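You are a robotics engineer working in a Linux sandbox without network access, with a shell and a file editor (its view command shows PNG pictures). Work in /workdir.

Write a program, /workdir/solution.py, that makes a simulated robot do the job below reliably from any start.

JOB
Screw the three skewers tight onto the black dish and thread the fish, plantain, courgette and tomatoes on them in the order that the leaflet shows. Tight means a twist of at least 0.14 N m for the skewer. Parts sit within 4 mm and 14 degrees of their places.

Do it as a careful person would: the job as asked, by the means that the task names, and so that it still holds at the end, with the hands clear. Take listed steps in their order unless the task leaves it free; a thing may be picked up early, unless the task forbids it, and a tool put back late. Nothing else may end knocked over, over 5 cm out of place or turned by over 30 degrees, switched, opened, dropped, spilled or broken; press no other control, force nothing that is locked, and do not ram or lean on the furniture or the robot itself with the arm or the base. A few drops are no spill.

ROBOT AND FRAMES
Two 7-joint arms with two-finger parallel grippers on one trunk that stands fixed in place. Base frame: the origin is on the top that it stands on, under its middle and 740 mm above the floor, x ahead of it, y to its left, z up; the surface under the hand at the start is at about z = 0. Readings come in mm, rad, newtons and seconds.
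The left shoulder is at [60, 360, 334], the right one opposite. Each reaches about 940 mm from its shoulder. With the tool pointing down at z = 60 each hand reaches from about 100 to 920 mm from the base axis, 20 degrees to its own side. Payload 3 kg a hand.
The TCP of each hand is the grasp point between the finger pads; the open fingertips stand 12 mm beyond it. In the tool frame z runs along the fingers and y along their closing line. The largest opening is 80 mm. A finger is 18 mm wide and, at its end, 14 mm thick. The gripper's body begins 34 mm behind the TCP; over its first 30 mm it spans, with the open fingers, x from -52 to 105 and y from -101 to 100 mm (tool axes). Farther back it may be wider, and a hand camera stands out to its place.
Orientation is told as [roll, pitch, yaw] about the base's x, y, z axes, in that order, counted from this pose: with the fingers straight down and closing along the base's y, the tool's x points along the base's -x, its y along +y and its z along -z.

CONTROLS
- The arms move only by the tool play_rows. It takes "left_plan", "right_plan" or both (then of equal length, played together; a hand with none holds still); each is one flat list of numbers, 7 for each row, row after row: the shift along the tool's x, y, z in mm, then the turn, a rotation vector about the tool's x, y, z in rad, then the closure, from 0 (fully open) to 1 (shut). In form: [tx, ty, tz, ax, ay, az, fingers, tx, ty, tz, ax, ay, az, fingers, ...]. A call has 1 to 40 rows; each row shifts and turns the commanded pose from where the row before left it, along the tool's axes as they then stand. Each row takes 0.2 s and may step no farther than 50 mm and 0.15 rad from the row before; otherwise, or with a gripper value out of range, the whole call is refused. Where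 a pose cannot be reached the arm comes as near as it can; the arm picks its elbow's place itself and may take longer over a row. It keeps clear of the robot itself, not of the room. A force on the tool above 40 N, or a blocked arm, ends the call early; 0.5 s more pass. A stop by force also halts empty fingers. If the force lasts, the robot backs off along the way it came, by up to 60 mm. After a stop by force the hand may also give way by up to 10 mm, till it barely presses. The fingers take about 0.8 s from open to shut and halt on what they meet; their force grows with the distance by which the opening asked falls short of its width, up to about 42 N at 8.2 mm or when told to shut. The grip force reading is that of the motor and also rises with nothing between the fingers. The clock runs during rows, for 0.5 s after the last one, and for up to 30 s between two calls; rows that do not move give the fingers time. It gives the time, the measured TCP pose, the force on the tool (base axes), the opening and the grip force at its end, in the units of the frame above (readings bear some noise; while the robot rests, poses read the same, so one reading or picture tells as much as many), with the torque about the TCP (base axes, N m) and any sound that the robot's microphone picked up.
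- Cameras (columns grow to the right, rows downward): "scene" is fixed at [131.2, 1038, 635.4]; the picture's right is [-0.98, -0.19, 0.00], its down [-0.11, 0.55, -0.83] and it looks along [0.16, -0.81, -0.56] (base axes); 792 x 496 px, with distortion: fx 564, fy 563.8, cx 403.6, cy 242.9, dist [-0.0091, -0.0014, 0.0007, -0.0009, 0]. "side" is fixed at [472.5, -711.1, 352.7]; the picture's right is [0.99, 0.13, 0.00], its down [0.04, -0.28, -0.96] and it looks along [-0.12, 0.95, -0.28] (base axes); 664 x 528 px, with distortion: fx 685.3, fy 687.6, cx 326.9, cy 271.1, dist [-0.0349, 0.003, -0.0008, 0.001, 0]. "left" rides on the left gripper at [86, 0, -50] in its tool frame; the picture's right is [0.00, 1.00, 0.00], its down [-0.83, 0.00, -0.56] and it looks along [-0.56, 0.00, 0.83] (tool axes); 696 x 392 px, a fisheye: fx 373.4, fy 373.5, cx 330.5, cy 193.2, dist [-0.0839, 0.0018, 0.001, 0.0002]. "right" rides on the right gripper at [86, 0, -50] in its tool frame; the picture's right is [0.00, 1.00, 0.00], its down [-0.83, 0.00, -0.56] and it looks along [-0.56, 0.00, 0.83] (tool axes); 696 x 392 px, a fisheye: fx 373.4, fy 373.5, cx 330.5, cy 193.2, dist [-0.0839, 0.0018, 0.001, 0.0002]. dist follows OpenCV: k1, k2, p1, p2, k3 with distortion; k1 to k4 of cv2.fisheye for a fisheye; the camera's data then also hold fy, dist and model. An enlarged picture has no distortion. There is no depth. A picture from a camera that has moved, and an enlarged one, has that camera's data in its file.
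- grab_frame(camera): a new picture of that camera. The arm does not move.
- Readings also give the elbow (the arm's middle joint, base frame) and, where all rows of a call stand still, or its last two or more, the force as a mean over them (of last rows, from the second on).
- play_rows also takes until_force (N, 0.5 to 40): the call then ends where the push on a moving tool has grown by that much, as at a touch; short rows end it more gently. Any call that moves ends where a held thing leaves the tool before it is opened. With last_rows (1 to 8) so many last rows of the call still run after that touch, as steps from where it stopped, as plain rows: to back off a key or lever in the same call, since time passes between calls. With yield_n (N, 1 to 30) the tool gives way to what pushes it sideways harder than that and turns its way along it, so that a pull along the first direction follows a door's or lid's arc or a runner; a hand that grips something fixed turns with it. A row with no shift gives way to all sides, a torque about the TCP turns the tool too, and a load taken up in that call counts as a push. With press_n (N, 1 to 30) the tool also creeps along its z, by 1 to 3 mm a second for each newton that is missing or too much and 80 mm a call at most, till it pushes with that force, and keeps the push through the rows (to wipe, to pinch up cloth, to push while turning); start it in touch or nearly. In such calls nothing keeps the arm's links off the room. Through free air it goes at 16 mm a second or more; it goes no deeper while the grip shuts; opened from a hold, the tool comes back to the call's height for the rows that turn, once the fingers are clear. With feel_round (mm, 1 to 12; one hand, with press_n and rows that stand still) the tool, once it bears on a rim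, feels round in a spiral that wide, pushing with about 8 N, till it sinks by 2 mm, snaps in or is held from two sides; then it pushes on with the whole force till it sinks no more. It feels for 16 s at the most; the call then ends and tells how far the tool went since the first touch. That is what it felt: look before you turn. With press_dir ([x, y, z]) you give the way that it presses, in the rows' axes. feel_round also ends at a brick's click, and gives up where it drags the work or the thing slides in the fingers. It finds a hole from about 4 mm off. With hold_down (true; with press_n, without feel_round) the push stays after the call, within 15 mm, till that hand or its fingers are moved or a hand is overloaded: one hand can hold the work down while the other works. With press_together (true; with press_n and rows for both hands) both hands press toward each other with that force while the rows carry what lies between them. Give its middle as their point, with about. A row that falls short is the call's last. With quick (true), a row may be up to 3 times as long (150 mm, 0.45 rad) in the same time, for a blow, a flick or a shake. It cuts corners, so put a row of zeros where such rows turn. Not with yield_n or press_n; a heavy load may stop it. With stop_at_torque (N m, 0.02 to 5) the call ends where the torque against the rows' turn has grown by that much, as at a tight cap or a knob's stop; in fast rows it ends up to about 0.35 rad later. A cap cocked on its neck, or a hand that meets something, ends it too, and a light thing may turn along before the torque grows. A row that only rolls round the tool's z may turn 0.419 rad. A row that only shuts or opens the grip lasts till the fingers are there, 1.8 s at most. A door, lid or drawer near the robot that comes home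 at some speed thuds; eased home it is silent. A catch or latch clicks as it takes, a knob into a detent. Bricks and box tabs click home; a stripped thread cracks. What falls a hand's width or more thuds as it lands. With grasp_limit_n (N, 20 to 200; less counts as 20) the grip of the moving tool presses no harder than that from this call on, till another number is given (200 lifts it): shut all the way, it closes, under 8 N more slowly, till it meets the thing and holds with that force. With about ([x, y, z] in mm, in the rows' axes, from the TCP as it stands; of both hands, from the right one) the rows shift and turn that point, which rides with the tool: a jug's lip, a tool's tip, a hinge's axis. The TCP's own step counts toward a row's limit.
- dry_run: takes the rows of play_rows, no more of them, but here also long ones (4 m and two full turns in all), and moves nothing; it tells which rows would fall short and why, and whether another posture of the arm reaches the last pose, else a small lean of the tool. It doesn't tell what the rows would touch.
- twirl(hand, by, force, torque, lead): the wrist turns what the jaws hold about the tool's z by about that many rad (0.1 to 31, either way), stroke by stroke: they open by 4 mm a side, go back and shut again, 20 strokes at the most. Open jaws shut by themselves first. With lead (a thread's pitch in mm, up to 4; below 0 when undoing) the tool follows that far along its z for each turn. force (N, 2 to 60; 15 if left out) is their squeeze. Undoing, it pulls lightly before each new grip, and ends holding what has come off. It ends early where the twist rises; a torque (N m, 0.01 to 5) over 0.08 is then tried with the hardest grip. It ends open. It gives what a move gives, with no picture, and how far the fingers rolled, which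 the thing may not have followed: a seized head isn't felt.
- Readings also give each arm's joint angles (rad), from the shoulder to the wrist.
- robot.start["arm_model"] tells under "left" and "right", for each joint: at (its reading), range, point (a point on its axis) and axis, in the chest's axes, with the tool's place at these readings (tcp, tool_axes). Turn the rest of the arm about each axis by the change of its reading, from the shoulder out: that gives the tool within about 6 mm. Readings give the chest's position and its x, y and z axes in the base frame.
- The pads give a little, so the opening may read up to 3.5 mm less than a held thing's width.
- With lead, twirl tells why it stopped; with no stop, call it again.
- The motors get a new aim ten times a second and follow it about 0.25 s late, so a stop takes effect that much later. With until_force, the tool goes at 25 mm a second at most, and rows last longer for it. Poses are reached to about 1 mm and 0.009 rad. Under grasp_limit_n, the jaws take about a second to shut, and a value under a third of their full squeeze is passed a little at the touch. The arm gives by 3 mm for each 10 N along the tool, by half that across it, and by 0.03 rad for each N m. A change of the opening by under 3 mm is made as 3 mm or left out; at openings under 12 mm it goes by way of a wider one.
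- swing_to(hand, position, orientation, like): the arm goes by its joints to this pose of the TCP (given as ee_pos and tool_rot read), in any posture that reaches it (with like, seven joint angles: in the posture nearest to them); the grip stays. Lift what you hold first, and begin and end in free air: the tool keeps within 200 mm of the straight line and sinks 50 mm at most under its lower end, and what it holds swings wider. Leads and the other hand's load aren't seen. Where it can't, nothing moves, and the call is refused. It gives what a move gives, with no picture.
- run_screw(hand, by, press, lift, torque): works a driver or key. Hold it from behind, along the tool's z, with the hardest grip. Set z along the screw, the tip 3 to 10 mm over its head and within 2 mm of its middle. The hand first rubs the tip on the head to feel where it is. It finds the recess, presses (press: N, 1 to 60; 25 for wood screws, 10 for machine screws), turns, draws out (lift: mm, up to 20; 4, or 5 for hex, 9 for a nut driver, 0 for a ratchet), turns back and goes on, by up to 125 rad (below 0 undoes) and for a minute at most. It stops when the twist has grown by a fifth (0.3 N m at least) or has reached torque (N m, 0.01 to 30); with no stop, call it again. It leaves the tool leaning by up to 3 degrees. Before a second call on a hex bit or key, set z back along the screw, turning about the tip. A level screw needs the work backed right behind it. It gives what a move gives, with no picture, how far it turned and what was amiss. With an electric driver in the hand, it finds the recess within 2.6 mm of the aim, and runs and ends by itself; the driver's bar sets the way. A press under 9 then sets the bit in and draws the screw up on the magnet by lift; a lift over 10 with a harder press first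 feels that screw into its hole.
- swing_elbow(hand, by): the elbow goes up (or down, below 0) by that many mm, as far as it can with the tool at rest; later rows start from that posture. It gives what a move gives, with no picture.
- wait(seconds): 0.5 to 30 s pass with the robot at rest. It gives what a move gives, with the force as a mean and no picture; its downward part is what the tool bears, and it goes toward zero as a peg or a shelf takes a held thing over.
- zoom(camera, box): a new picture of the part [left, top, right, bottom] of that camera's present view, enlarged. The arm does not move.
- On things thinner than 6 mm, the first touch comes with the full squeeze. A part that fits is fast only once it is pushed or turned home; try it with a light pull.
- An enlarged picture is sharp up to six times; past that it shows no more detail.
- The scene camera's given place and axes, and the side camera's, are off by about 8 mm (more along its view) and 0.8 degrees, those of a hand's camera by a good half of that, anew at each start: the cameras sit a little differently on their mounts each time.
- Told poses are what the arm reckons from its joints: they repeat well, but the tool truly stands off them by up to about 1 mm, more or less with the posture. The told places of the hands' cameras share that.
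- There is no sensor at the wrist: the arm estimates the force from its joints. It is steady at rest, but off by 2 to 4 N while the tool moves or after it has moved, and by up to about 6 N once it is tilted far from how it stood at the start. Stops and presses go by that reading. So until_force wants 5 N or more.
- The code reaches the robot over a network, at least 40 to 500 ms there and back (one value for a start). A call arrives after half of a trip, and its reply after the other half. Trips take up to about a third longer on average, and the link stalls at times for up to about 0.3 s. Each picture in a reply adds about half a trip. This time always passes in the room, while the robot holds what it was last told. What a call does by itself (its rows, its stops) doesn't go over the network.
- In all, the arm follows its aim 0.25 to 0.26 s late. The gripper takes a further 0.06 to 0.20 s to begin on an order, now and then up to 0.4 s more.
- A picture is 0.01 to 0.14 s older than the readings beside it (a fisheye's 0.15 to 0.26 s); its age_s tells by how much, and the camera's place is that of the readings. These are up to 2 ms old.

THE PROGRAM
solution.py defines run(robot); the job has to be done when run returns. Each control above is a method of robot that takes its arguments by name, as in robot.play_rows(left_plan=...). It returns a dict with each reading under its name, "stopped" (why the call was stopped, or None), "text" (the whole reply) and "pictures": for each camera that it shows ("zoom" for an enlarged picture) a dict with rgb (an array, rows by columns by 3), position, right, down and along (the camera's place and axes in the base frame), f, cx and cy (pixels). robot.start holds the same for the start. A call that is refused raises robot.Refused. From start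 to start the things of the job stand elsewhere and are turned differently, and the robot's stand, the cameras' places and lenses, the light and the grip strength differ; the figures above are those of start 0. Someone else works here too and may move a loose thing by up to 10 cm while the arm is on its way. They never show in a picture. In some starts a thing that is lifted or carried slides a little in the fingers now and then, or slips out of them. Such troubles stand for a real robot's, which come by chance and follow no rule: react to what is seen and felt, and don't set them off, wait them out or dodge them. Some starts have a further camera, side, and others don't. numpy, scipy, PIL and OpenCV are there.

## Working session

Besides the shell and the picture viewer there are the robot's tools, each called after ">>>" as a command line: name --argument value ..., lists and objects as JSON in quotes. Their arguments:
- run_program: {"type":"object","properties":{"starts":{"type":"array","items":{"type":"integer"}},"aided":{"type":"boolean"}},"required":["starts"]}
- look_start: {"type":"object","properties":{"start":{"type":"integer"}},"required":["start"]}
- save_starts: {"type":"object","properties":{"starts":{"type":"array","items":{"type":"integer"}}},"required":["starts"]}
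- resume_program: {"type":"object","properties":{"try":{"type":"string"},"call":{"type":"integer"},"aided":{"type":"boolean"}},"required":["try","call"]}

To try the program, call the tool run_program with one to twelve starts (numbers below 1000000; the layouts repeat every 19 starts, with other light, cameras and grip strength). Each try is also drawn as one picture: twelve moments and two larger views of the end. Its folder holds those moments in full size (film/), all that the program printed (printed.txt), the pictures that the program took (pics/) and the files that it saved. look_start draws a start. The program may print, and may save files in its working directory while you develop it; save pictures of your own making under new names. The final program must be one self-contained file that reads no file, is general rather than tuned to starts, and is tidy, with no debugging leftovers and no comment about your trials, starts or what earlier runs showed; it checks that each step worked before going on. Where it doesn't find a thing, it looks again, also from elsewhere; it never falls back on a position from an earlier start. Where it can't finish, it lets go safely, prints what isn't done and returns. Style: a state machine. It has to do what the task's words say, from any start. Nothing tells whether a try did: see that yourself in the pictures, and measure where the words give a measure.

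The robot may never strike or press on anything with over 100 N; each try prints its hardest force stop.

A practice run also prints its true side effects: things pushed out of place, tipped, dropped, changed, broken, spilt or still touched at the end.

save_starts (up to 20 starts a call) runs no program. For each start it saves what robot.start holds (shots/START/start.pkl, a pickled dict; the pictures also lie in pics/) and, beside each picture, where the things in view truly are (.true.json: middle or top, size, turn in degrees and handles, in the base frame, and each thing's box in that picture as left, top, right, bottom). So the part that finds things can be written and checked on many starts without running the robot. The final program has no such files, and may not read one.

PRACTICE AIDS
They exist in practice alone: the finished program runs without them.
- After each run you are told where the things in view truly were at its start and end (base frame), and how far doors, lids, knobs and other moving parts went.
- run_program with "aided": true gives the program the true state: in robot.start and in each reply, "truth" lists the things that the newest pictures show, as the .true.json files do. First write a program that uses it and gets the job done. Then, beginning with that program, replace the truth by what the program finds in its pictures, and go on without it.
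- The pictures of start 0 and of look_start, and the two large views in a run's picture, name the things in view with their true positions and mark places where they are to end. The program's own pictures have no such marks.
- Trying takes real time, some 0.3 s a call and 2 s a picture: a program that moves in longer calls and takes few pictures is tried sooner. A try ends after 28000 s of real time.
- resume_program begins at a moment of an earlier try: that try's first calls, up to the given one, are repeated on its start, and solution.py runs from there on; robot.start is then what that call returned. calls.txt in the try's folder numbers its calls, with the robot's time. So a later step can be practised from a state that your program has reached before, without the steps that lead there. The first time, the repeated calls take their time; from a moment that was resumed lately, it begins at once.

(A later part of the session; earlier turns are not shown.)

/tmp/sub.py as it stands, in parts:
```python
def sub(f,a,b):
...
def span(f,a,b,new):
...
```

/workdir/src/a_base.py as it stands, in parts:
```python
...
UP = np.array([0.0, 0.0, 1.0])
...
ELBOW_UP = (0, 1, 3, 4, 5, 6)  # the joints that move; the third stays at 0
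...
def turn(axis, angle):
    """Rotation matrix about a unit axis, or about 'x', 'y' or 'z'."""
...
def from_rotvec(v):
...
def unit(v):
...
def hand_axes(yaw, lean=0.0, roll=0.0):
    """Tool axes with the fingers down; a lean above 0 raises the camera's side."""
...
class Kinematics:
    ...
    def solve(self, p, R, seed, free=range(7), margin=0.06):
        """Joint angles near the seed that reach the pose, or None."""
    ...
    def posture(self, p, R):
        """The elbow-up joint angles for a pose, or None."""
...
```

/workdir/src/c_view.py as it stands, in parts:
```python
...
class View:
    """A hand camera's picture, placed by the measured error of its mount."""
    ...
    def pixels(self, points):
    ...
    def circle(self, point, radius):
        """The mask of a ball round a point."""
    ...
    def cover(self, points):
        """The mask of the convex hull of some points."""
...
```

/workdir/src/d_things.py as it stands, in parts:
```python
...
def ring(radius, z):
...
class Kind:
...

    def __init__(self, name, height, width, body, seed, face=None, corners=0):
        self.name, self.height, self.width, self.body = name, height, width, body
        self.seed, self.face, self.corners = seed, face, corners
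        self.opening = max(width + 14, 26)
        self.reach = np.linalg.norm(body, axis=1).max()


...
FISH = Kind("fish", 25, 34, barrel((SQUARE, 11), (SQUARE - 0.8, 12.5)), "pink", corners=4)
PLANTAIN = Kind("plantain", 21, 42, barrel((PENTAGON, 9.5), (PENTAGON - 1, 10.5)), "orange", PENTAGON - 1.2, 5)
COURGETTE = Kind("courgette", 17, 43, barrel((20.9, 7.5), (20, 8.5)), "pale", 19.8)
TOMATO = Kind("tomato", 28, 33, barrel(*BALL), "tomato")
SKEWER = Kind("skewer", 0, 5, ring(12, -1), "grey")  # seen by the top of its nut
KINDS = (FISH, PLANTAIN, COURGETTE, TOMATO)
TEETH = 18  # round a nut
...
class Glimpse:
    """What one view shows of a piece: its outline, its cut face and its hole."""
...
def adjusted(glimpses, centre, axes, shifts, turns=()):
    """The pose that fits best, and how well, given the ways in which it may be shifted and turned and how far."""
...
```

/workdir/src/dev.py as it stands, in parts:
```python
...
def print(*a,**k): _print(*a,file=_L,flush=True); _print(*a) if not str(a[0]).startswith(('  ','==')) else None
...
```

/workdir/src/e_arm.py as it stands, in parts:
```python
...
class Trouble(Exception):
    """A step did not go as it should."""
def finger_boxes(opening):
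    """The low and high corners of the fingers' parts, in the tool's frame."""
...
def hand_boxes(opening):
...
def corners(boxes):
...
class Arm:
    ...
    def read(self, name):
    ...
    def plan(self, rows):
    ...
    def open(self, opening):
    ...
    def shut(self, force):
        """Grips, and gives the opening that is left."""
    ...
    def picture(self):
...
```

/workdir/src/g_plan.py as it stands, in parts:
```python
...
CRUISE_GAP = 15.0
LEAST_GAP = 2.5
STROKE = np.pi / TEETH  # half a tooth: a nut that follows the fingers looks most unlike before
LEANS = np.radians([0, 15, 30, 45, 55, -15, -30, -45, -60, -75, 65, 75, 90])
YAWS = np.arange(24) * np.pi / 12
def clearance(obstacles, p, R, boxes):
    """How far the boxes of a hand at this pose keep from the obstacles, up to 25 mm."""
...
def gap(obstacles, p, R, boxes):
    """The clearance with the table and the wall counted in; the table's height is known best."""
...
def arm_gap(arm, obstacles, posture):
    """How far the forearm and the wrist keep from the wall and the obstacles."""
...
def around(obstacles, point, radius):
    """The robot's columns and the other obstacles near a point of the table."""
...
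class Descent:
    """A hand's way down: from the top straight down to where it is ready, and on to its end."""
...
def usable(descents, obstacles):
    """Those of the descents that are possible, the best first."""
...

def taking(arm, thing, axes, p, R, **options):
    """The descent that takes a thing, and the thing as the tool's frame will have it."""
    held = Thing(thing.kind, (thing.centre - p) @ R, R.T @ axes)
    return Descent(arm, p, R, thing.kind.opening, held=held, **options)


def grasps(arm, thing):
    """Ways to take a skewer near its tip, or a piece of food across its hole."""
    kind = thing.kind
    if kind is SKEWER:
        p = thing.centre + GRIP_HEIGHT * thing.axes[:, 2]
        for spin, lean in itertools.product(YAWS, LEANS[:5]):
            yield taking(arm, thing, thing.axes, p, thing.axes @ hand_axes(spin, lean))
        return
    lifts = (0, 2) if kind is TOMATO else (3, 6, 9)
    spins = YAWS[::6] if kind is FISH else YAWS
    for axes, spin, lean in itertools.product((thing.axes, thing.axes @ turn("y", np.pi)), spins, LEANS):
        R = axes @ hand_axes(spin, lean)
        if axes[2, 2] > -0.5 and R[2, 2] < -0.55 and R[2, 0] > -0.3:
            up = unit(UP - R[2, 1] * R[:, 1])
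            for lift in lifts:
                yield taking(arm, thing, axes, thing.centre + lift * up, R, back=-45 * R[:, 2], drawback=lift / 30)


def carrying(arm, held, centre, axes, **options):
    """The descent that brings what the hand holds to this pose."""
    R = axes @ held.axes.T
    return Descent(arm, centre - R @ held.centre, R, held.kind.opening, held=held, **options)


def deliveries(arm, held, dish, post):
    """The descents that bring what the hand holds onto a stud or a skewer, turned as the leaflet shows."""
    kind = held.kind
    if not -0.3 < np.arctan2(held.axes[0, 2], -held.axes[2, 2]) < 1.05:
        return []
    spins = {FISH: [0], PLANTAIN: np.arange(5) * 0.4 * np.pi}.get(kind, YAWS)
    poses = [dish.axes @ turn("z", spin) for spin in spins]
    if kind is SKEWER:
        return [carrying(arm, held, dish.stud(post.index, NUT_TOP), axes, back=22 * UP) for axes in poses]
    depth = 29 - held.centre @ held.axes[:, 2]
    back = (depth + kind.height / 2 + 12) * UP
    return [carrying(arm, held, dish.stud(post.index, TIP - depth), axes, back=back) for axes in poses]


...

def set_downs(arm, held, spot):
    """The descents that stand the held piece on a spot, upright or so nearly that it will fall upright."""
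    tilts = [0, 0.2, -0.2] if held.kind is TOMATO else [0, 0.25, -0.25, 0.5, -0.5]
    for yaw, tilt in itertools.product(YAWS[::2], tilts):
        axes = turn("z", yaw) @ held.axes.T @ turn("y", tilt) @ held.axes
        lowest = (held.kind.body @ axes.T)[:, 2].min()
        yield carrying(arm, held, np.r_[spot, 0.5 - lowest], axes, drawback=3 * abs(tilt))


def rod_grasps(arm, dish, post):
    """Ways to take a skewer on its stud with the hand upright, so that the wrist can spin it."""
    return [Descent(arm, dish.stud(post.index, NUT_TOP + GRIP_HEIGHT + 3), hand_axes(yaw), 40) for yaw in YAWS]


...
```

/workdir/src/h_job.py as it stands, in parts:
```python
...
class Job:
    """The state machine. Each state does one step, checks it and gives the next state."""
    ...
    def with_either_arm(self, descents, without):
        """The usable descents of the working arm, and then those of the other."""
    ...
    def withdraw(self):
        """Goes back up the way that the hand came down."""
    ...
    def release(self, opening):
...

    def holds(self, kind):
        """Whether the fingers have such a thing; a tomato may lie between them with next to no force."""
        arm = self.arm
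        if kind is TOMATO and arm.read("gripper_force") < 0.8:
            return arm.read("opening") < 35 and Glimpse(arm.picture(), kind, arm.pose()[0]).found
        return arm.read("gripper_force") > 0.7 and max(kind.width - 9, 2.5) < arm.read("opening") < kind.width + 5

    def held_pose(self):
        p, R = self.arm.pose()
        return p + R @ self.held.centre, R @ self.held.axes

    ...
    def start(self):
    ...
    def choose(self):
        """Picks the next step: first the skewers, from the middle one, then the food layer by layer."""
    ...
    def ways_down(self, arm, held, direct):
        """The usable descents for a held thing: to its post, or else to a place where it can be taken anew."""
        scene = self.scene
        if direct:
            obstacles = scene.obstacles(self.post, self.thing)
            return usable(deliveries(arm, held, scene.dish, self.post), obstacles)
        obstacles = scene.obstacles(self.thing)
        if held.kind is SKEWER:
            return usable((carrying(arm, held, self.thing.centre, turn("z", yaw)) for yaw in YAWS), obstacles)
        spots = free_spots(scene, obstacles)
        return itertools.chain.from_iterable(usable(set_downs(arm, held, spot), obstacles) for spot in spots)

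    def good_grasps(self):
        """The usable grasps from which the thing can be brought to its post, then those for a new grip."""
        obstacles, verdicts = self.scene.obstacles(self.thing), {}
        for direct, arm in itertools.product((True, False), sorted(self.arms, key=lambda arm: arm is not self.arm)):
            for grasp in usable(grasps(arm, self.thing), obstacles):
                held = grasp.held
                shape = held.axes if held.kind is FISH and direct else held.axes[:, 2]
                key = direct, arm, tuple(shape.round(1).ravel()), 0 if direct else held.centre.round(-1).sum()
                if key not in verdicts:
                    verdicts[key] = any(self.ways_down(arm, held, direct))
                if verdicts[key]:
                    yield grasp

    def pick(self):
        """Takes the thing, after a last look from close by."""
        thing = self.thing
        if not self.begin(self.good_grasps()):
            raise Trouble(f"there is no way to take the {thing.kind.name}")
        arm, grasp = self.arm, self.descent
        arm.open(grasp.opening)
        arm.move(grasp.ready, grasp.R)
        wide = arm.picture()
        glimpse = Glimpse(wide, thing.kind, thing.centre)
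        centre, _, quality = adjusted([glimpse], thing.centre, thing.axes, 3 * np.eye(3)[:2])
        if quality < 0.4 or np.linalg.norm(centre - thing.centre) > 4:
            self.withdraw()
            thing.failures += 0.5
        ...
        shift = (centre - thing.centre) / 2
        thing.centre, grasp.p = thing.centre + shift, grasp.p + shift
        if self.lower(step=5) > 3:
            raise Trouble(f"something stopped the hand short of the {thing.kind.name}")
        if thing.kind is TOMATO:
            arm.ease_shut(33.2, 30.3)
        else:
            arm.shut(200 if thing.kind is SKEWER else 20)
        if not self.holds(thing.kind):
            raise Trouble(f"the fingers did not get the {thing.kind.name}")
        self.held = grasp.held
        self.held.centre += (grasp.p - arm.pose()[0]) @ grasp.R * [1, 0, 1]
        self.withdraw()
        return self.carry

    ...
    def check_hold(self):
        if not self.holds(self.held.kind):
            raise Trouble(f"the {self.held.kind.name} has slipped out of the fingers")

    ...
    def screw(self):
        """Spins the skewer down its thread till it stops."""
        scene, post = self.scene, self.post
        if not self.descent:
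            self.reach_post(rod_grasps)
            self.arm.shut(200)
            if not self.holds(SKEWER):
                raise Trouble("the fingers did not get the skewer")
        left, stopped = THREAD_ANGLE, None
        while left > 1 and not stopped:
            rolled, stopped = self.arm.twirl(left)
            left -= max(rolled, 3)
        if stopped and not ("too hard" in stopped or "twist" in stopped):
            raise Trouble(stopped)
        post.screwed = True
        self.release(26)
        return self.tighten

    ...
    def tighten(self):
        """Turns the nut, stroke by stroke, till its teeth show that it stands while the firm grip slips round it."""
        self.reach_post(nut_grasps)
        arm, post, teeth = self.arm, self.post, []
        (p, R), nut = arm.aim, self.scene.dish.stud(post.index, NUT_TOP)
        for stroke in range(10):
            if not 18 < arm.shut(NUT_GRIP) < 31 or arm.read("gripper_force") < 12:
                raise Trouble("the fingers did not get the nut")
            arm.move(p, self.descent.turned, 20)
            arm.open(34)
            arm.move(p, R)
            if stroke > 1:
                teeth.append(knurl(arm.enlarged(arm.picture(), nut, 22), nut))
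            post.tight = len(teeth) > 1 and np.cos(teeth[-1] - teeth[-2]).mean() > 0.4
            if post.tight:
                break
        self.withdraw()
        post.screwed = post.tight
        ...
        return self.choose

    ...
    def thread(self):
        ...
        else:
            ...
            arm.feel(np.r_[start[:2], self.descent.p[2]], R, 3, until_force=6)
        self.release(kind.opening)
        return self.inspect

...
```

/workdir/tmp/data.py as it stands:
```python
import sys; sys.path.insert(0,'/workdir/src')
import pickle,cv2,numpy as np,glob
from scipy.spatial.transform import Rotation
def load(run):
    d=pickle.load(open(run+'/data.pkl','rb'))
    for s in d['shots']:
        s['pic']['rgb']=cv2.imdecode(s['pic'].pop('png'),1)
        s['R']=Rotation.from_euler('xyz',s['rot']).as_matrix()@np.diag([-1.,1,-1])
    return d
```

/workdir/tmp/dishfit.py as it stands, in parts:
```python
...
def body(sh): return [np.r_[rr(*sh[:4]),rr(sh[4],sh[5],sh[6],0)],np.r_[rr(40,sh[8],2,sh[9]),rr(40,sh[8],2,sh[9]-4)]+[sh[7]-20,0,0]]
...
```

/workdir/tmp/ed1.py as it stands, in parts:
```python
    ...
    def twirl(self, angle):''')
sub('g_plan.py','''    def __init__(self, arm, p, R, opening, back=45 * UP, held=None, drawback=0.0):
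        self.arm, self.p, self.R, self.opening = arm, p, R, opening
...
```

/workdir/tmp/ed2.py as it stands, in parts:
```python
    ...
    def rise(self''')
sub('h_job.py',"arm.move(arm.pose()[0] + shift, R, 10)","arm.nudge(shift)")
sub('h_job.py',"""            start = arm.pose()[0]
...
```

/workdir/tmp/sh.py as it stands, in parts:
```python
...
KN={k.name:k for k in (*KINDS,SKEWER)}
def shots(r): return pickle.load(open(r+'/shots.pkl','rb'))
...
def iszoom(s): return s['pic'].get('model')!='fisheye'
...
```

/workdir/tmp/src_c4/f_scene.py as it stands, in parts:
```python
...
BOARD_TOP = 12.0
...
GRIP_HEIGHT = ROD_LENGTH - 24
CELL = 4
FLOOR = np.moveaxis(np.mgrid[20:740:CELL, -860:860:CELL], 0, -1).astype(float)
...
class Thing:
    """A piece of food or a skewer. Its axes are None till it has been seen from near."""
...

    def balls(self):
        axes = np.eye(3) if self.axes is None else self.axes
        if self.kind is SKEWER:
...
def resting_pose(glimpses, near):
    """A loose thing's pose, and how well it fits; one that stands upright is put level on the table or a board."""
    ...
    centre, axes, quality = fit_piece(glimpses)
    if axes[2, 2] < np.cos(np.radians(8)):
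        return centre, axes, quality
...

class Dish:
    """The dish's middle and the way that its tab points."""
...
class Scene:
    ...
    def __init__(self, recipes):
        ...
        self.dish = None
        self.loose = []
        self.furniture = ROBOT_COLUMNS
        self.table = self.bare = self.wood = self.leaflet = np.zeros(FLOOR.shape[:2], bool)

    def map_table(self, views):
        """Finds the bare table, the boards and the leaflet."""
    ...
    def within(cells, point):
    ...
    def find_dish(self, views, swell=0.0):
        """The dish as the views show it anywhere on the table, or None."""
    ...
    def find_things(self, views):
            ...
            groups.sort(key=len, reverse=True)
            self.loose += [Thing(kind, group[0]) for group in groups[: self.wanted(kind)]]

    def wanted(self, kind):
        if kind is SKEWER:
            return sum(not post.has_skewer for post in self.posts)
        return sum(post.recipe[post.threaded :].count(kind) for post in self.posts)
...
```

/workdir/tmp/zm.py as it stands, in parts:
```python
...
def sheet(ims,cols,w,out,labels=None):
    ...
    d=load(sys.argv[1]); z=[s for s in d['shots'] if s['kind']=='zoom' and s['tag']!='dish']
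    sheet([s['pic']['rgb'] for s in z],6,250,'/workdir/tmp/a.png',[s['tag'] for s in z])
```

```bash
cd /workdir/tmp; cat > ld.py <<'EOF'
from sh import *
import h_job
class _U(pickle.Unpickler):
    def persistent_load(s,p): return KN[p[1]] if p[0]=='kind' else None if p[0]=='robot' else getattr(h_job,p[1]) if p[0]=='class' else p[1]
def state(run,n): return _U(open(sorted(glob.glob('/workdir/runs/%s/st_%04d_*.pkl'%(run,n)))[0],'rb')).load()
def ang(R): return 'yaw %.0f lean %.0f roll %.0f'%(np.degrees(np.arctan2(-R[0,1],R[1,1])),np.degrees(np.arcsin(R[2,0])),np.degrees(np.arcsin(R[2,1])))
def why(d,obstacles):
    obstacles=around(obstacles,d.p,400); j,boxes=d.arm.joints,hand_boxes(d.opening)
    g=gap(obstacles,d.p,d.R,boxes)
    if g<LEAST_GAP:
        k=np.argmin([gap(obstacles,d.p,d.R,b[None]) for b in boxes]); i=np.argmin([clearance(o[None],d.p,d.R,boxes[k][None]) for o in obstacles]); return 'end %.0f box %d %s'%(g,k,obstacles[i].round())
    q=j.posture(d.top,d.R)
    if q is None: return 'top reach'
    for p,R in [(p,d.R) for p in np.linspace(d.top,d.p,4)]+[(d.p,d.turned)]:
        q=j.solve(p,R,q,free=ELBOW_UP,margin=0.1)
        if q is None: return 'reach'
        if arm_gap(d.arm,obstacles,q)<5: return 'arm gap'
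    way=np.r_[np.linspace(d.p,d.ready,6),np.linspace(d.ready,d.top,12)[1:]]; gaps=[gap(obstacles,p,d.R,boxes) for p in way]
    if min(gaps)<LEAST_GAP: return 'way %d %.0f'%(np.argmin(gaps),min(gaps))
    if gaps[-1]<=CRUISE_GAP: return 'top gap %.0f'%gaps[-1]
    if gap(obstacles,d.p,d.turned,boxes)<LEAST_GAP: return 'turned'
    return 'OK'
if __name__=='__main__':
    j=state(sys.argv[1],int(sys.argv[2])); O=j.scene.obstacles(j.thing); print(j.thing.centre,j.thing.axes.T)
    for arm in j.arms:
        for d in list(grasps(arm,j.thing))[1::3]:
            w=why(d,O); print(arm.side,ang(d.R),d.held.axes[:,2].round(2),w,(any(j.ways_down(arm,d.held,True)),any(j.ways_down(arm,d.held,False))) if w=='OK' else '') if arm.side in sys.argv or w=='OK' else 0
EOF
export OMP_NUM_THREADS=1; python ld.py 031_start21 413 right; python ld.py 031_start3 1217 right; python -c "
import json;d=json.load(open('/workdir/shots/2/pics/000_scene.true.json'));print(str(d)[:900])"; ls ../runs | grep "^01[45]" | tr '\n' ' '; cat t2.py | head -20
```

```text
[479.84  36.98  17.72] [[ 0.93  0.35  0.15]
 [-0.14 -0.05  0.99]
 [ 0.35 -0.94  0.  ]]
right yaw 111 lean -15 roll -8 [ 0.97 -0.   -0.26] end -2 box 4 [556.  72.  76.   2.] 
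right yaw 111 lean 0 roll -8 [ 1. -0. -0.] end -2 box 4 [556.  72.  76.   2.] 
right yaw -69 lean 44 roll 8 [-0.71  0.   -0.71] end -2 box 4 [572.  60.  76.   2.] 
right yaw -69 lean 30 roll 8 [-0.87  0.   -0.5 ] end -2 box 4 [560.  64.  76.   2.] 
right yaw -69 lean 15 roll 8 [-0.97  0.   -0.26] end -2 box 4 [556.  72.  76.   2.] 
right yaw -69 lean -15 roll 8 [ 0.97  0.   -0.26] end -2 box 4 [552.  80.  68.   2.] 
right yaw -69 lean -0 roll 8 [ 1.  0. -0.] end -2 box 4 [556.  72.  76.   2.] 
right yaw 111 lean 44 roll -8 [-0.71 -0.   -0.71] end -2 box 4 [544.  96.  52.   2.] 
right yaw 111 lean 30 roll -8 [-0.87 -0.   -0.5 ] end -2 box 4 [548.  92.  60.   2.] 
right yaw 111 lean 15 roll -8 [-0.97 -0.   -0.26] end -2 box 4 [552.  80.  68.   2.] 
[145.21 223.6   12.5 ] [[-0.62  0.78  0.  ]
 [-0.78 -0.62  0.  ]
 [ 0.    0.    1.  ]]
right yaw 128 lean 0 roll 0 [ 0.  0. -1.] end -2 box 2 [168. 236.  11.   2.] 
right yaw 128 lean 15 roll 0 [ 0.26  0.   -0.97] end -40 box 9 [ 60. 360. 280.  80.] 
right yaw 128 lean 30 roll 0 [ 0.5   0.   -0.87] end -80 box 9 [ 60. 360. 200.  80.] 
right yaw 128 lean 45 roll 0 [ 0.71  0.   -0.71] end -80 box 9 [ 60. 360. 120.  80.] 
right yaw 128 lean 55 roll 0 [ 0.82  0.   -0.57] end -80 box 9 [ 60. 360.  80.  80.] 
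right yaw 128 lean -15 roll 0 [-0.26  0.   -0.97] end -2 box 2 [168. 236.  11.   2.] 
right yaw -142 lean 0 roll 0 [ 0.  0. -1.] end -23 box 5 [ 60. 360.  80.  80.] 
right yaw -142 lean 15 roll 0 [ 0.26  0.   -0.97] end -23 box 5 [ 60. 360.  80.  80.] 
right yaw -142 lean 30 roll 0 [ 0.5   0.   -0.87] end -21 box 5 [ 60. 360.  80.  80.] 
right yaw -142 lean 45 roll 0 [ 0.71  0.   -0.71] end -17 box 5 [ 60. 360.  80.  80.] 
right yaw -142 lean 55 roll 0 [ 0.82  0.   -0.57] end -17 box 9 [  0.   0. 125.  50.] 
right yaw -142 lean -15 roll 0 [-0.26  0.   -0.97] end -23 box 5 [ 60. 360.  80.  80.] 
right yaw -52 lean 0 roll 0 [ 0.  0. -1.] end -26 box 7 [ 60. 360.  80.  80.] 
right yaw -52 lean 15 roll 0 [ 0.26  0.   -0.97] end -14 box 7 [ 60. 360.  80.  80.] 
right yaw -52 lean 30 roll 0 [ 0.5   0.   -0.87] end -2 box 0 [168. 236.  11.   2.] 
right yaw -52 lean 45 roll 0 [ 0.71  0.   -0.71] end -2 box 0 [168. 236.  11.   2.] 
right yaw -52 lean 55 roll 0 [ 0.82  0.   -0.57] end -2 box 0 [168. 236.  11.   2.] 
right yaw -52 lean -15 roll 0 [-0.26  0.   -0.97] end -40 box 9 [ 60. 360. 280.  80.] 
right yaw 38 lean 0 roll 0 [ 0.  0. -1.] end -23 box 5 [ 60. 360.  80.  80.] 
right yaw 38 lean 15 roll 0 [ 0.26  0.   -0.97] end -23 box 5 [ 60. 360.  80.  80.] 
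right yaw 38 lean 30 roll 0 [ 0.5   0.   -0.87] end -23 box 5 [ 60. 360.  80.  80.] 
right yaw 38 lean 45 roll 0 [ 0.71  0.   -0.71] end -23 box 5 [ 60. 360.  80.  80.] 
right yaw 38 lean 55 roll 0 [ 0.82  0.   -0.57] end -23 box 5 [ 60. 360.  80.  80.] 
right yaw 38 lean -15 roll 0 [-0.26  0.   -0.97] end -23 box 5 [ 60. 360.  80.  80.] 
{'time_s': 0.0, 'things': [{'name': 'skewer dish', 'centre': [355.0, -92.0, 15.0], 'size': [259.0, 120.0, 29.0], 'yaw': -89.0, 'tilt': 0, 'foot_top_z': [0.0, 29.0], 'box': [332, 183, 392, 262]}, {'name': 'plantain slice', 'centre': [459.0, 296.0, 11.0], 'size': [41.0, 41.0, 21.0], 'yaw': 58.0, 'tilt': 0, 'foot_top_z': [0.0, 21.0], 'box': [326, 357, 348, 380]}, {'name': 'fish chunk', 'centre': [329.0, 205.0, 25.0], 'size': [34.0, 34.0, 25.0], 'yaw': -153.0, 'tilt': 0, 'foot_top_z': [12.0, 37.0], 'box': [384, 301, 404, 324]}, {'name': 'courgette slice', 'centre': [427.0, -544.0, 9.0], 'size': [44.0, 44.0, 17.0], 'yaw': 116.0, 'tilt': 0, 'foot_top_z': [0.0, 17.0], 'box': [308, 117, 323, 128]}, {'name': 'cherry tomato', 'centre': [487.0, -375.0, 26.0], 'size': [34.0, 34.0, 28.0], 'yaw': 80.0, 'tilt': 0, 'foot_top_z': [12.0, 40.0], 'box': [293, 147, 305, 159]}, {'name': 'courgette slice', 'ce
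014_start20 014_start21 015_start22 015_start26 015_start27 015_start30 015_start32 015_start36 015_start37 015_start38 import sys; sys.path.insert(0,'/workdir/tmp')
from zm import *
from c_view import *
from c_colour import *
CAL=pickle.load(open('/workdir/tmp/cal_all.pkl','rb'))
def views(r):
    d=load(r); T={h:np.mean([table_colour(s['pic']['rgb']) for s in d['shots'] if s['tag']=='survey' and s['hand']==h],axis=0) for h in('left','right')}
    for s in d['shots']: s['T']=T[s['hand']]; s['mount']=CAL[(r,s['hand'])][3:9]
    return d
COL={'table':(0,90,0),'blue':(0,0,200),'black':(0,0,0),'courgette':(0,220,0),'fish':(200,100,200),'grey':(220,220,220),'plantain':(255,255,0),'wood':(200,130,40),'peel':(130,130,0),'pale':(200,255,160),'flesh':(255,150,200),'tomato':(255,0,0)}
def paint(M):
    im=np.full(M['table'].shape+(3,),(0,200,255),np.uint8)
    for k,c in COL.items(): im[M[k]]=c
    return im
if __name__=='__main__':
    ims=[]
    for r in sorted(glob.glob('runs/01[45]_*'))[1::2]:
        d=views(r); z=[s for s in d['shots'] if s['kind']=='zoom' and s['tag']!='dish']
        for k in ('cour','fish','plan','cher','skew'):
            c=[s for s in z if s['tag'].startswith(k)]
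```

```bash
cd /workdir/tmp; cat > ed3.py <<'EOF'
from sub import *
sub('g_plan.py',"STROKE = np.pi / TEETH  # half a tooth:","STROKE = 3 * np.pi / TEETH  # a tooth and a half:")
sub('h_job.py',"for stroke in range(10):","for stroke in range(7):")
sub('h_job.py',"if stroke > 1:","if stroke:")
sub('d_things.py',"        self.opening = max(width + 14, 26)\n","")
sub('d_things.py',"name, height, width, body, seed, face=None","name, height, body, seed, face=None")
sub('d_things.py',"self.name, self.height, self.width, self.body = name, height, width, body","self.name, self.height, self.body = name, height, body")
for a,b in (('25, 34,','25,'),('21, 42,','21,'),('17, 43,','17,'),('28, 33,','28,'),('0, 5, ring','0, ring')): sub('d_things.py',a,b)
sub('f_scene.py','''    def balls(self):
        axes = np.eye(3) if''','''    def breadth(self):
        """A held thing's width between the fingers."""
        return 5 if self.kind is SKEWER else np.ptp(self.kind.body @ self.axes[1])

    def opening(self):
        return max(self.breadth() + 15, 26)

    def balls(self):
        axes = np.eye(3) if''')
span('f_scene.py','''    if axes[2, 2] < np.cos(np.radians(8)):''','''class Dish''','''    up = axes[:, np.abs(axes[2]).argmax() if kind is FISH else 2]
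    if abs(up[2]) < np.cos(np.radians(9)):
        return centre, axes, quality
    level = from_rotvec(np.cross(up, UP) * np.sign(up[2])) @ axes
    for height in np.array([0, BOARD_TOP]) + (kind.body @ level[2]).max():
        if abs(centre[2] - height) < 4:
            centre[2] = height
    return adjusted(glimpses, centre, level, 3 * np.eye(3)[:2], [0.1 * UP])[:2] + (quality,)


''')
sub('f_scene.py','''        self.loose = []
        for kind in (SKEWER, *KINDS):
            seen''','''        earlier, self.loose = self.loose, []
        for kind in (SKEWER, *KINDS):
            seen''')
sub('f_scene.py','''groups[: self.wanted(kind)]]
''','''groups[: self.wanted(kind)]]
        for thing, old in itertools.product(self.loose, earlier):
            if thing.kind is old.kind and np.linalg.norm((thing.centre - old.centre)[:2]) < 15:
                thing.failures = old.failures
''')
span('g_plan.py','def taking(','def deliveries(','''def taking(arm, thing, axes, p, R, **options):
    """The descent that takes a thing, and the thing as the tool's frame will have it."""
    held = Thing(thing.kind, (thing.centre - p) @ R, R.T @ axes)
    return Descent(arm, p, R, held.opening(), held=held, **options)


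def grasps(arm, thing):
    """Ways to take a skewer near its tip, or a piece of food across its hole or else by its ends."""
    kind = thing.kind
    if kind is SKEWER:
        p = thing.centre + GRIP_HEIGHT * thing.axes[:, 2]
        for spin, lean in itertools.product(YAWS, LEANS[:5]):
            yield taking(arm, thing, thing.axes, p, thing.axes @ hand_axes(spin, lean))
        return
    hands = [(hand_axes(spin, lean), kind is FISH and i % 6 > 0) for i, spin in enumerate(YAWS) for lean in LEANS]
    hands += [(turn("x", np.pi / 2) @ hand_axes(0, lean), True) for lean in YAWS]
    for axes, (hand, awkward) in itertools.product((thing.axes, thing.axes @ turn("y", np.pi)), hands):
        R = axes @ hand
        if axes[2, 2] > -0.5 and R[2, 2] < -0.55 and R[2, 0] > -0.3 and abs(R[2, 1]) < 0.62:
            up = unit(UP - R[2, 1] * R[:, 1])
            highest = 2 if kind is TOMATO else (kind.body @ axes.T @ up).max() + 3
            for lift in (0, 2) if kind is TOMATO else np.arange(3, highest, 3):
                drawback = lift / 30 + max(0, lift - 9) / 6 + awkward
                yield taking(arm, thing, axes, thing.centre + lift * up, R, back=-45 * R[:, 2], drawback=drawback)


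def carrying(arm, held, centre, axes, **options):
    """The descent that brings what the hand holds to this pose."""
    R = axes @ held.axes.T
    return Descent(arm, centre - R @ held.centre, R, held.opening(), held=held, **options)


''')
sub('g_plan.py','''    if not -0.3 < np.arctan2(held.axes[0, 2], -held.axes[2, 2]) < 1.05:
        return []
''','''    square = abs(held.axes[1, 2]) < 0.1 and (kind is not FISH or abs(held.axes[1]).max() > 0.99)
    if not (square and -0.3 < np.arctan2(held.axes[0, 2], -held.axes[2, 2]) < 1.05):
        return []
''')
span('g_plan.py','def set_downs(','def rod_grasps(','''def set_downs(arm, held, spot, lay):
    """The descents that stand the held piece on a spot, upright or so that it will fall upright, or else as it lay."""
    tilts = [0, 0.2, -0.2] if held.kind is TOMATO else [0, 0.25, -0.25, 0.5, -0.5]
    poses = [(held.axes.T @ turn("y", tilt) @ held.axes, 3 * abs(tilt)) for tilt in tilts]
    for yaw, (pose, drawback) in itertools.product(YAWS[::2], poses if abs(held.axes[1, 2]) < 0.5 else [(lay, 0)]):
        axes = turn("z", yaw) @ pose
        lowest = (held.kind.body @ axes[2]).min()
        yield carrying(arm, held, np.r_[spot, 0.5 - lowest], axes, drawback=drawback)


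''')
sub('h_job.py','''        return itertools.chain.from_iterable(usable(set_downs(arm, held, spot), obstacles) for spot in spots)''','''        return itertools.chain.from_iterable(usable(set_downs(arm, held, s, self.thing.axes), obstacles) for s in spots)''')
span('h_job.py','    def holds(','    def held_pose(','''    def holds(self, held):
        """Whether the fingers have such a thing; a tomato may lie between them with next to no force."""
        arm, breadth = self.arm, held.breadth()
        if held.kind is TOMATO and arm.read("gripper_force") < 0.8:
            return arm.read("opening") < 35 and Glimpse(arm.picture(), TOMATO, arm.pose()[0]).found
        return arm.read("gripper_force") > 0.7 and 0.7 * breadth - 1 < arm.read("opening") < breadth + 7

''')
sub('h_job.py',"if not self.holds(thing.kind):","if not self.holds(grasp.held):")
sub('h_job.py',"if not self.holds(self.held.kind):","if not self.holds(self.held):")
sub('h_job.py',"if not self.holds(SKEWER):","if not 2.5 < self.arm.shut(200) < 12:")
sub('h_job.py',"            self.arm.shut(200)\n","")
sub('h_job.py',"self.holds(self.held.kind):\n            self.withdraw()","self.holds(self.held):\n            self.withdraw()")
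sub('h_job.py',"self.release(kind.opening)","self.release(self.descent.opening)")
sub('h_job.py','''            raise Trouble(f"there is no way to take the {thing.kind.name}")
''','''            print(f"pick: there is no way to take this {thing.kind.name}")
            thing.failures += 3
            self.troubles += 1
            return self.choose
''')
sub('h_job.py','''                shape = held.axes if held.kind is FISH and direct else held.axes[:, 2]''','''                shape = held.axes if held.kind is FISH else held.axes[:, 2]''')
EOF
python ed3.py; cat > plan.py <<'EOF'
# offline planner check over saved scenes: python plan.py [layouts]
from ld import *
import time,os
from t2 import views as dviews
N={'fish':FISH,'plan':PLANTAIN,'cour':COURGETTE,'cher':TOMATO,'skew':SKEWER}
class Rb: pass
def from_data(r):
    d=dviews(r); n=int(r.split('start')[1]); rb=Rb(); rb.start=pickle.load(open('/workdir/shots/%d/start.pkl'%(n%19),'rb')); j=Job(rb); j.robot=None
    for a in j.arms: a.robot=None; a.reading={k:v for k,v in a.reading.items() if k!='pictures'}
    def mk2(s):
        v=View(s['pic'],s['R'],s['mount'],s['T']); padded=finger_boxes(80)+[[-3],[3]]
        v.open=~np.any([v.cover(s['p']+b@s['R'].T) for b in corners(padded)],axis=0); return v
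    V=[mk2(s) for s in d['shots'] if s['tag']=='survey']; sc=j.scene; sc.map_table(V); sc.dish=sc.find_dish(V)
    for t in d['truth']:
        if t['size'][0]>60: continue
        k=N[t['name'][:4]]; c=np.array(t['centre'],float); A=turn('z',np.radians(t['yaw']))
        S=[s for s in d['shots'] if s['kind']=='zoom' and s['tag']==t['name']+' %d %d'%tuple(t['centre'][:2])]
        if k is SKEWER: c[2]=30.5; A=np.eye(3)
        elif t['tilt']>3:
            G=[g for g in (Glimpse(mk2(s),k,c) for s in S) if g.found]
            if len(G)>1: c,A,_=resting_pose(G,c)
            else: print('no fit',t)
        sc.loose.append(Thing(k,c,A))
    return j
def get(n):
    f='/workdir/tmp/lay/%d.pkl'%n
    return _U(open(f,'rb')).load() if os.path.exists(f) else None
from ld import _U
class _P(pickle.Pickler):
    def persistent_id(s,o):
        if isinstance(o,Kind): return ('kind',o.name)
def check(n,j):
    sc=j.scene; out=[]; t0=time.time()
    def first(g): return next(iter(g),None)
    while True:
        st=j.choose_offline()
        if st is None: break
        if st=='stuck': out.append('STUCK'); break
        th,post=j.thing,j.post; tag=''
        for it in range(4):
            g=first(j.good_grasps())
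            if g is None: tag+='X'; break
            j.arm=g.arm; d=first(j.ways_down(g.arm,g.held,True))
            if d: break
            d=first(j.ways_down(g.arm,g.held,False)); tag+='s'; A=d.R@g.held.axes; th.centre=d.p+d.R@g.held.centre
            if A[2,2]>0.7: A=from_rotvec(np.cross(A[:,2],UP)/max(1e-9,np.linalg.norm(np.cross(A[:,2],UP)))*np.arccos(min(1,A[2,2])))@A; th.centre[2]=th.kind.height/2
            th.axes=A
        else: tag+='X'
        out.append(th.kind.name[0]+j.arm.side[0].upper()+tag+(str(th.centre[:2].round()) if 'X' in tag else ''))
        if 'X' in tag: th.failures+=3; continue
        sc.loose.remove(th)
        if th.kind is SKEWER:
            post.has_skewer=post.screwed=post.tight=True
            for w in (rod_grasps,nut_grasps):
                L=list(j.with_either_arm(lambda arm:w(arm,sc.dish,post),post)); out[-1]+='%d'%min(9,len(L)) if L else 'NONE'
        else: post.threaded+=1
    print(n,' '.join(out),'%.0fs'%(time.time()-t0),flush=True)
def choose_offline(s):
    s.use=lambda arm:setattr(s,'arm',arm); r=s.choose()
    return None if r==s.finish else 'stuck' if s.thing.failures>5 else 1
Job.choose_offline=choose_offline
if __name__=='__main__':
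    os.makedirs('lay',exist_ok=True)
    if sys.argv[1]=='make':
        for r in sorted(glob.glob('/workdir/runs/01[45]_*')):
            os.chdir('/workdir'); r=r[9:]; _P(open('/workdir/tmp/lay/%d.pkl'%(int(r.split('start')[1])%19),'wb')).dump(from_data(r))
    else:
        for n in (range(19) if sys.argv[1]=='all' else map(int,sys.argv[1:])):
            j=get(n)
            if j: check(n,j)
EOF
export OMP_NUM_THREADS=1; python plan.py make; python plan.py all
```

```text
no fit {'name': 'courgette slice', 'centre': [575.0, -293.0, 16.0], 'size': [44.0, 44.0, 17.0], 'yaw': -169.0, 'tilt': 22, 'foot_top_z': [-1.0, 32.0]}
no fit {'name': 'cherry tomato', 'centre': [182.0, -353.0, 14.0], 'size': [34.0, 34.0, 28.0], 'yaw': -61.0, 'tilt': 180, 'foot_top_z': [0.0, 28.0]}
no fit {'name': 'cherry tomato', 'centre': [592.0, -169.0, 14.0], 'size': [34.0, 34.0, 28.0], 'yaw': -63.0, 'tilt': 180, 'foot_top_z': [0.0, 28.0]}
0 sL99 sL65 sR99 cR fL pL cL tL fL tL cL pR pR tL fL 12s
1 sR99 sR99 sR93 pR cR fR fR tRX[ 442. -147.] tR cR cR pL tL fL pLs tLX[ 442. -147.] STUCK 12s
2 sR99 sR99 sR99 pR cR fRss fR tR cR pR tR cL pL fL tR 18s
3 sR69 sR99 sR68 pR cR fL cL fLs tR cR tR pL fRs tR pLX[225. 317.] pLX[225. 317.] STUCK 22s
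7 sR69 sR99 sR66 pR cR fR fR tR cR cR pL tR fLs tR pL 20s
8 sR99 sR99 sR99 pR cR fR tR cR fL pL tL cR pR fRs tL 11s
11 sR99 sR99 sR99 pR cR fL tL cL fL pL tL cR tR pL fR 10s
13 sL69 sL65 sL99 fL cL pL cL tL fLs tL cL pR fRs tL pR 24s
17 sR69 sR99 sR66 pR cR fR fR tR cR pR cR tL tL fR pR 12s
18 sL99 sR96 sR99 cR pR fLss tL cL fL pL cR tR tR pR fR 18s
```

```bash
cd /workdir/tmp; cat > top.py <<'EOF'
from plan import *
from zm import sheet
def picture(j,marks=()):
    sc=j.scene; k=2; im=np.zeros(FLOOR.shape[:2]+(3,),np.uint8); im[sc.table]=60; im[sc.bare]=(0,90,0); im[sc.wood]=(200,120,0); im[sc.leaflet]=255
    im=cv2.resize(im,None,fx=k,fy=k,interpolation=0); px=lambda p:tuple(int(a) for a in ((np.array(p[:2])-FLOOR[0,0])/CELL*k)[::-1])
    for b in sc.obstacles()[::1]:
        if b[3]>3 or not(sc.within(sc.wood|sc.leaflet,b)): cv2.circle(im,px(b),int(b[3]/CELL*k),(0,80,255),1)
    for t in sc.loose: cv2.circle(im,px(t.centre),10,(255,0,0),1); cv2.putText(im,t.kind.name[0],px(t.centre),0,0.5,(255,255,0))
    for m in marks: cv2.circle(im,px(m),16,(255,0,255),2)
    return im[::-1,::-1].copy()
if __name__=='__main__':
    sheet([picture(get(int(a))) for a in sys.argv[1:]],2,860,'/workdir/tmp/a.png',sys.argv[1:])
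EOF
python top.py 1 3; cat > t13.py <<'EOF'
from plan import *
from collections import Counter
j=get(int(sys.argv[1])); c=np.array(list(map(float,sys.argv[2:4]))); th=j.thing=min(j.scene.loose,key=lambda t:np.linalg.norm(t.centre[:2]-c)); print(th.centre,th.axes[:,2])
j.scene.loose=[th]
for p in j.scene.posts: p.has_skewer=p.screwed=True; p.threaded=3
j.post=j.scene.posts[0]; O=j.scene.obstacles(th)
for arm in j.arms:
    G=list(grasps(arm,th)); W=[why(d,O) for d in G]; print(arm.side,Counter(re.sub(r'end \S+ (box \d+).*',r'\1',w) if w.startswith('end') else w.split(' ')[0] for w in W))
    print([(ang(d.R),any(j.ways_down(arm,d.held,True)),any(j.ways_down(arm,d.held,False))) for d,w in zip(G,W) if w=='OK'][:5])
EOF
python t13.py 1 442 -147;python t13.py 3 225 317
```

```text
[ 442.1  -146.72   14.76] [0.08 0.91 0.41]
left Counter({'box 0': 51, 'box 2': 51, 'box 4': 26, 'box 5': 14, 'box 6': 4})
[]
right Counter({'box 0': 51, 'box 2': 51, 'box 4': 26, 'box 5': 14, 'box 6': 4})
[]
[225. 317.  11.] [0. 0. 1.]
left Counter({'box 5': 233, 'box 2': 126, 'box 9': 102, 'box 0': 80, 'box 7': 24, 'box 6': 6, 'box 4': 2, 'top': 2, 'box 3': 1})
[]
right Counter({'box 5': 233, 'box 2': 126, 'box 9': 102, 'box 0': 80, 'box 7': 24, 'box 6': 6, 'box 4': 2, 'top': 2, 'box 3': 1})
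[]
```

View /workdir/tmp/a.png

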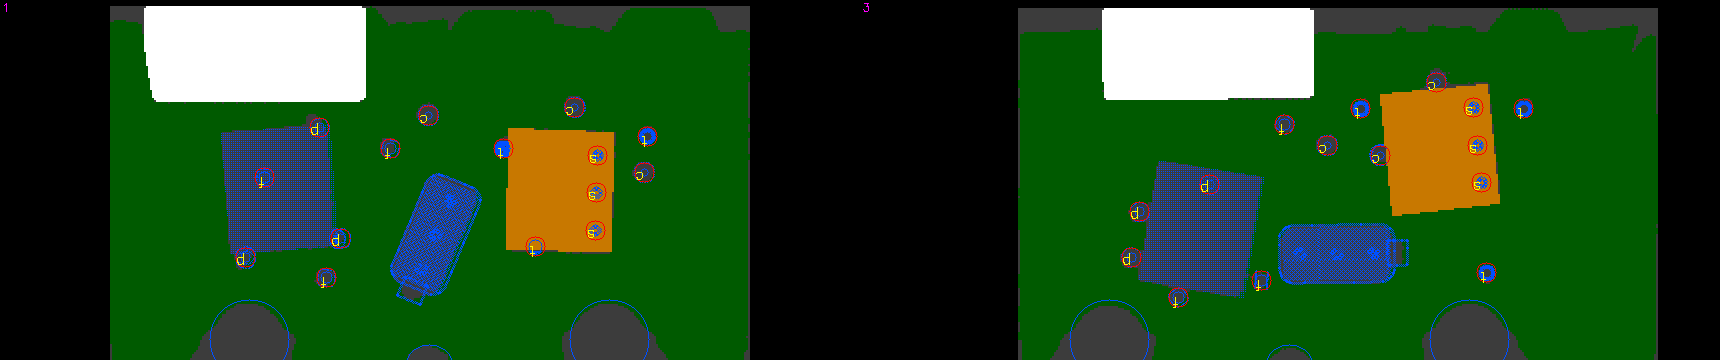

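```bash
cd /workdir/tmp; cat > t14.py <<'EOF'
from plan import *
for n in range(19):
    j=get(n)
    if not j: continue
    F=j.scene.furniture; B=F[(F[:,2]==BOARD_TOP-1)&(F[:,3]==1.5)]; o=[]
    for t in j.scene.loose:
        if t.kind is SKEWER: continue
        P=t.centre+t.kind.body@t.axes.T; P=P[P[:,2]<11]
        if len(P) and t.centre[2]<18:
            d=np.linalg.norm(B[:,:2]-t.centre[:2],axis=1); b=B[d.argmin(),:2]; u=unit(b-t.centre[:2]); m=d.min()-((P[:,:2]-t.centre[:2])@u).max()
            if m<3: o.append('%s%.0f'%(t.kind.name[0],m))
    W=np.array([j.scene.within(j.scene.wood,b) for b in B])
    print(n,[np.round(sorted(cv2.minAreaRect(np.float32(B[w,:2]))[1])) for w in (W,~W)],o)
EOF
python t14.py; cat > t15.py <<'EOF'
from ld import *
from zm import sheet
S=shots('/workdir/runs/031_start3'); ims=[]
C=[s for s in S if s['n']>1150 and not iszoom(s)]
C=[s for s in S if s['state']=='locate' and not iszoom(s) and s['n']>1190][:2]+[s for s in S if s['state']=='survey'][2:3]
for s in C:
    v=mk(s); im=v.rgb.copy()
    for z,r in ((0,72),(60,66),(120,62),(200,62)):
        u=v.pixels(ring(r,z)+[60,360,0]); cv2.polylines(im,[np.int32(u)],True,(255,0,z),1)
    ims.append(im)
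ims.append(cv2.imread('/workdir/shots/2/pics/000_scene.png')[...,::-1].copy())
sheet(ims,2,800,'/workdir/tmp/a.png',['']*4)
EOF
python t15.py
```

```text
0 [array([212., 244.]), array([212., 240.])] ['c1']
1 [array([212., 242.]), array([220., 245.])] ['t-2', 'p-7', 'p-12']
2 [array([214., 246.]), array([216., 243.])] ['t3']
3 [array([217., 244.]), array([214., 246.])] ['c-7', 'p2', 'f0', 'c-6']
7 [array([204., 236.]), array([219., 244.])] ['f-1']
8 [array([212., 236.]), array([216., 245.])] ['f-1', 'p1']
11 [array([212., 245.]), array([208., 236.])] ['c3', 'p1']
13 [array([204., 236.]), array([216., 244.])] ['f-5']
17 [array([208., 236.]), array([217., 246.])] ['p1', 'c1']
18 [array([208., 236.]), array([218., 243.])] ['p-5']
```

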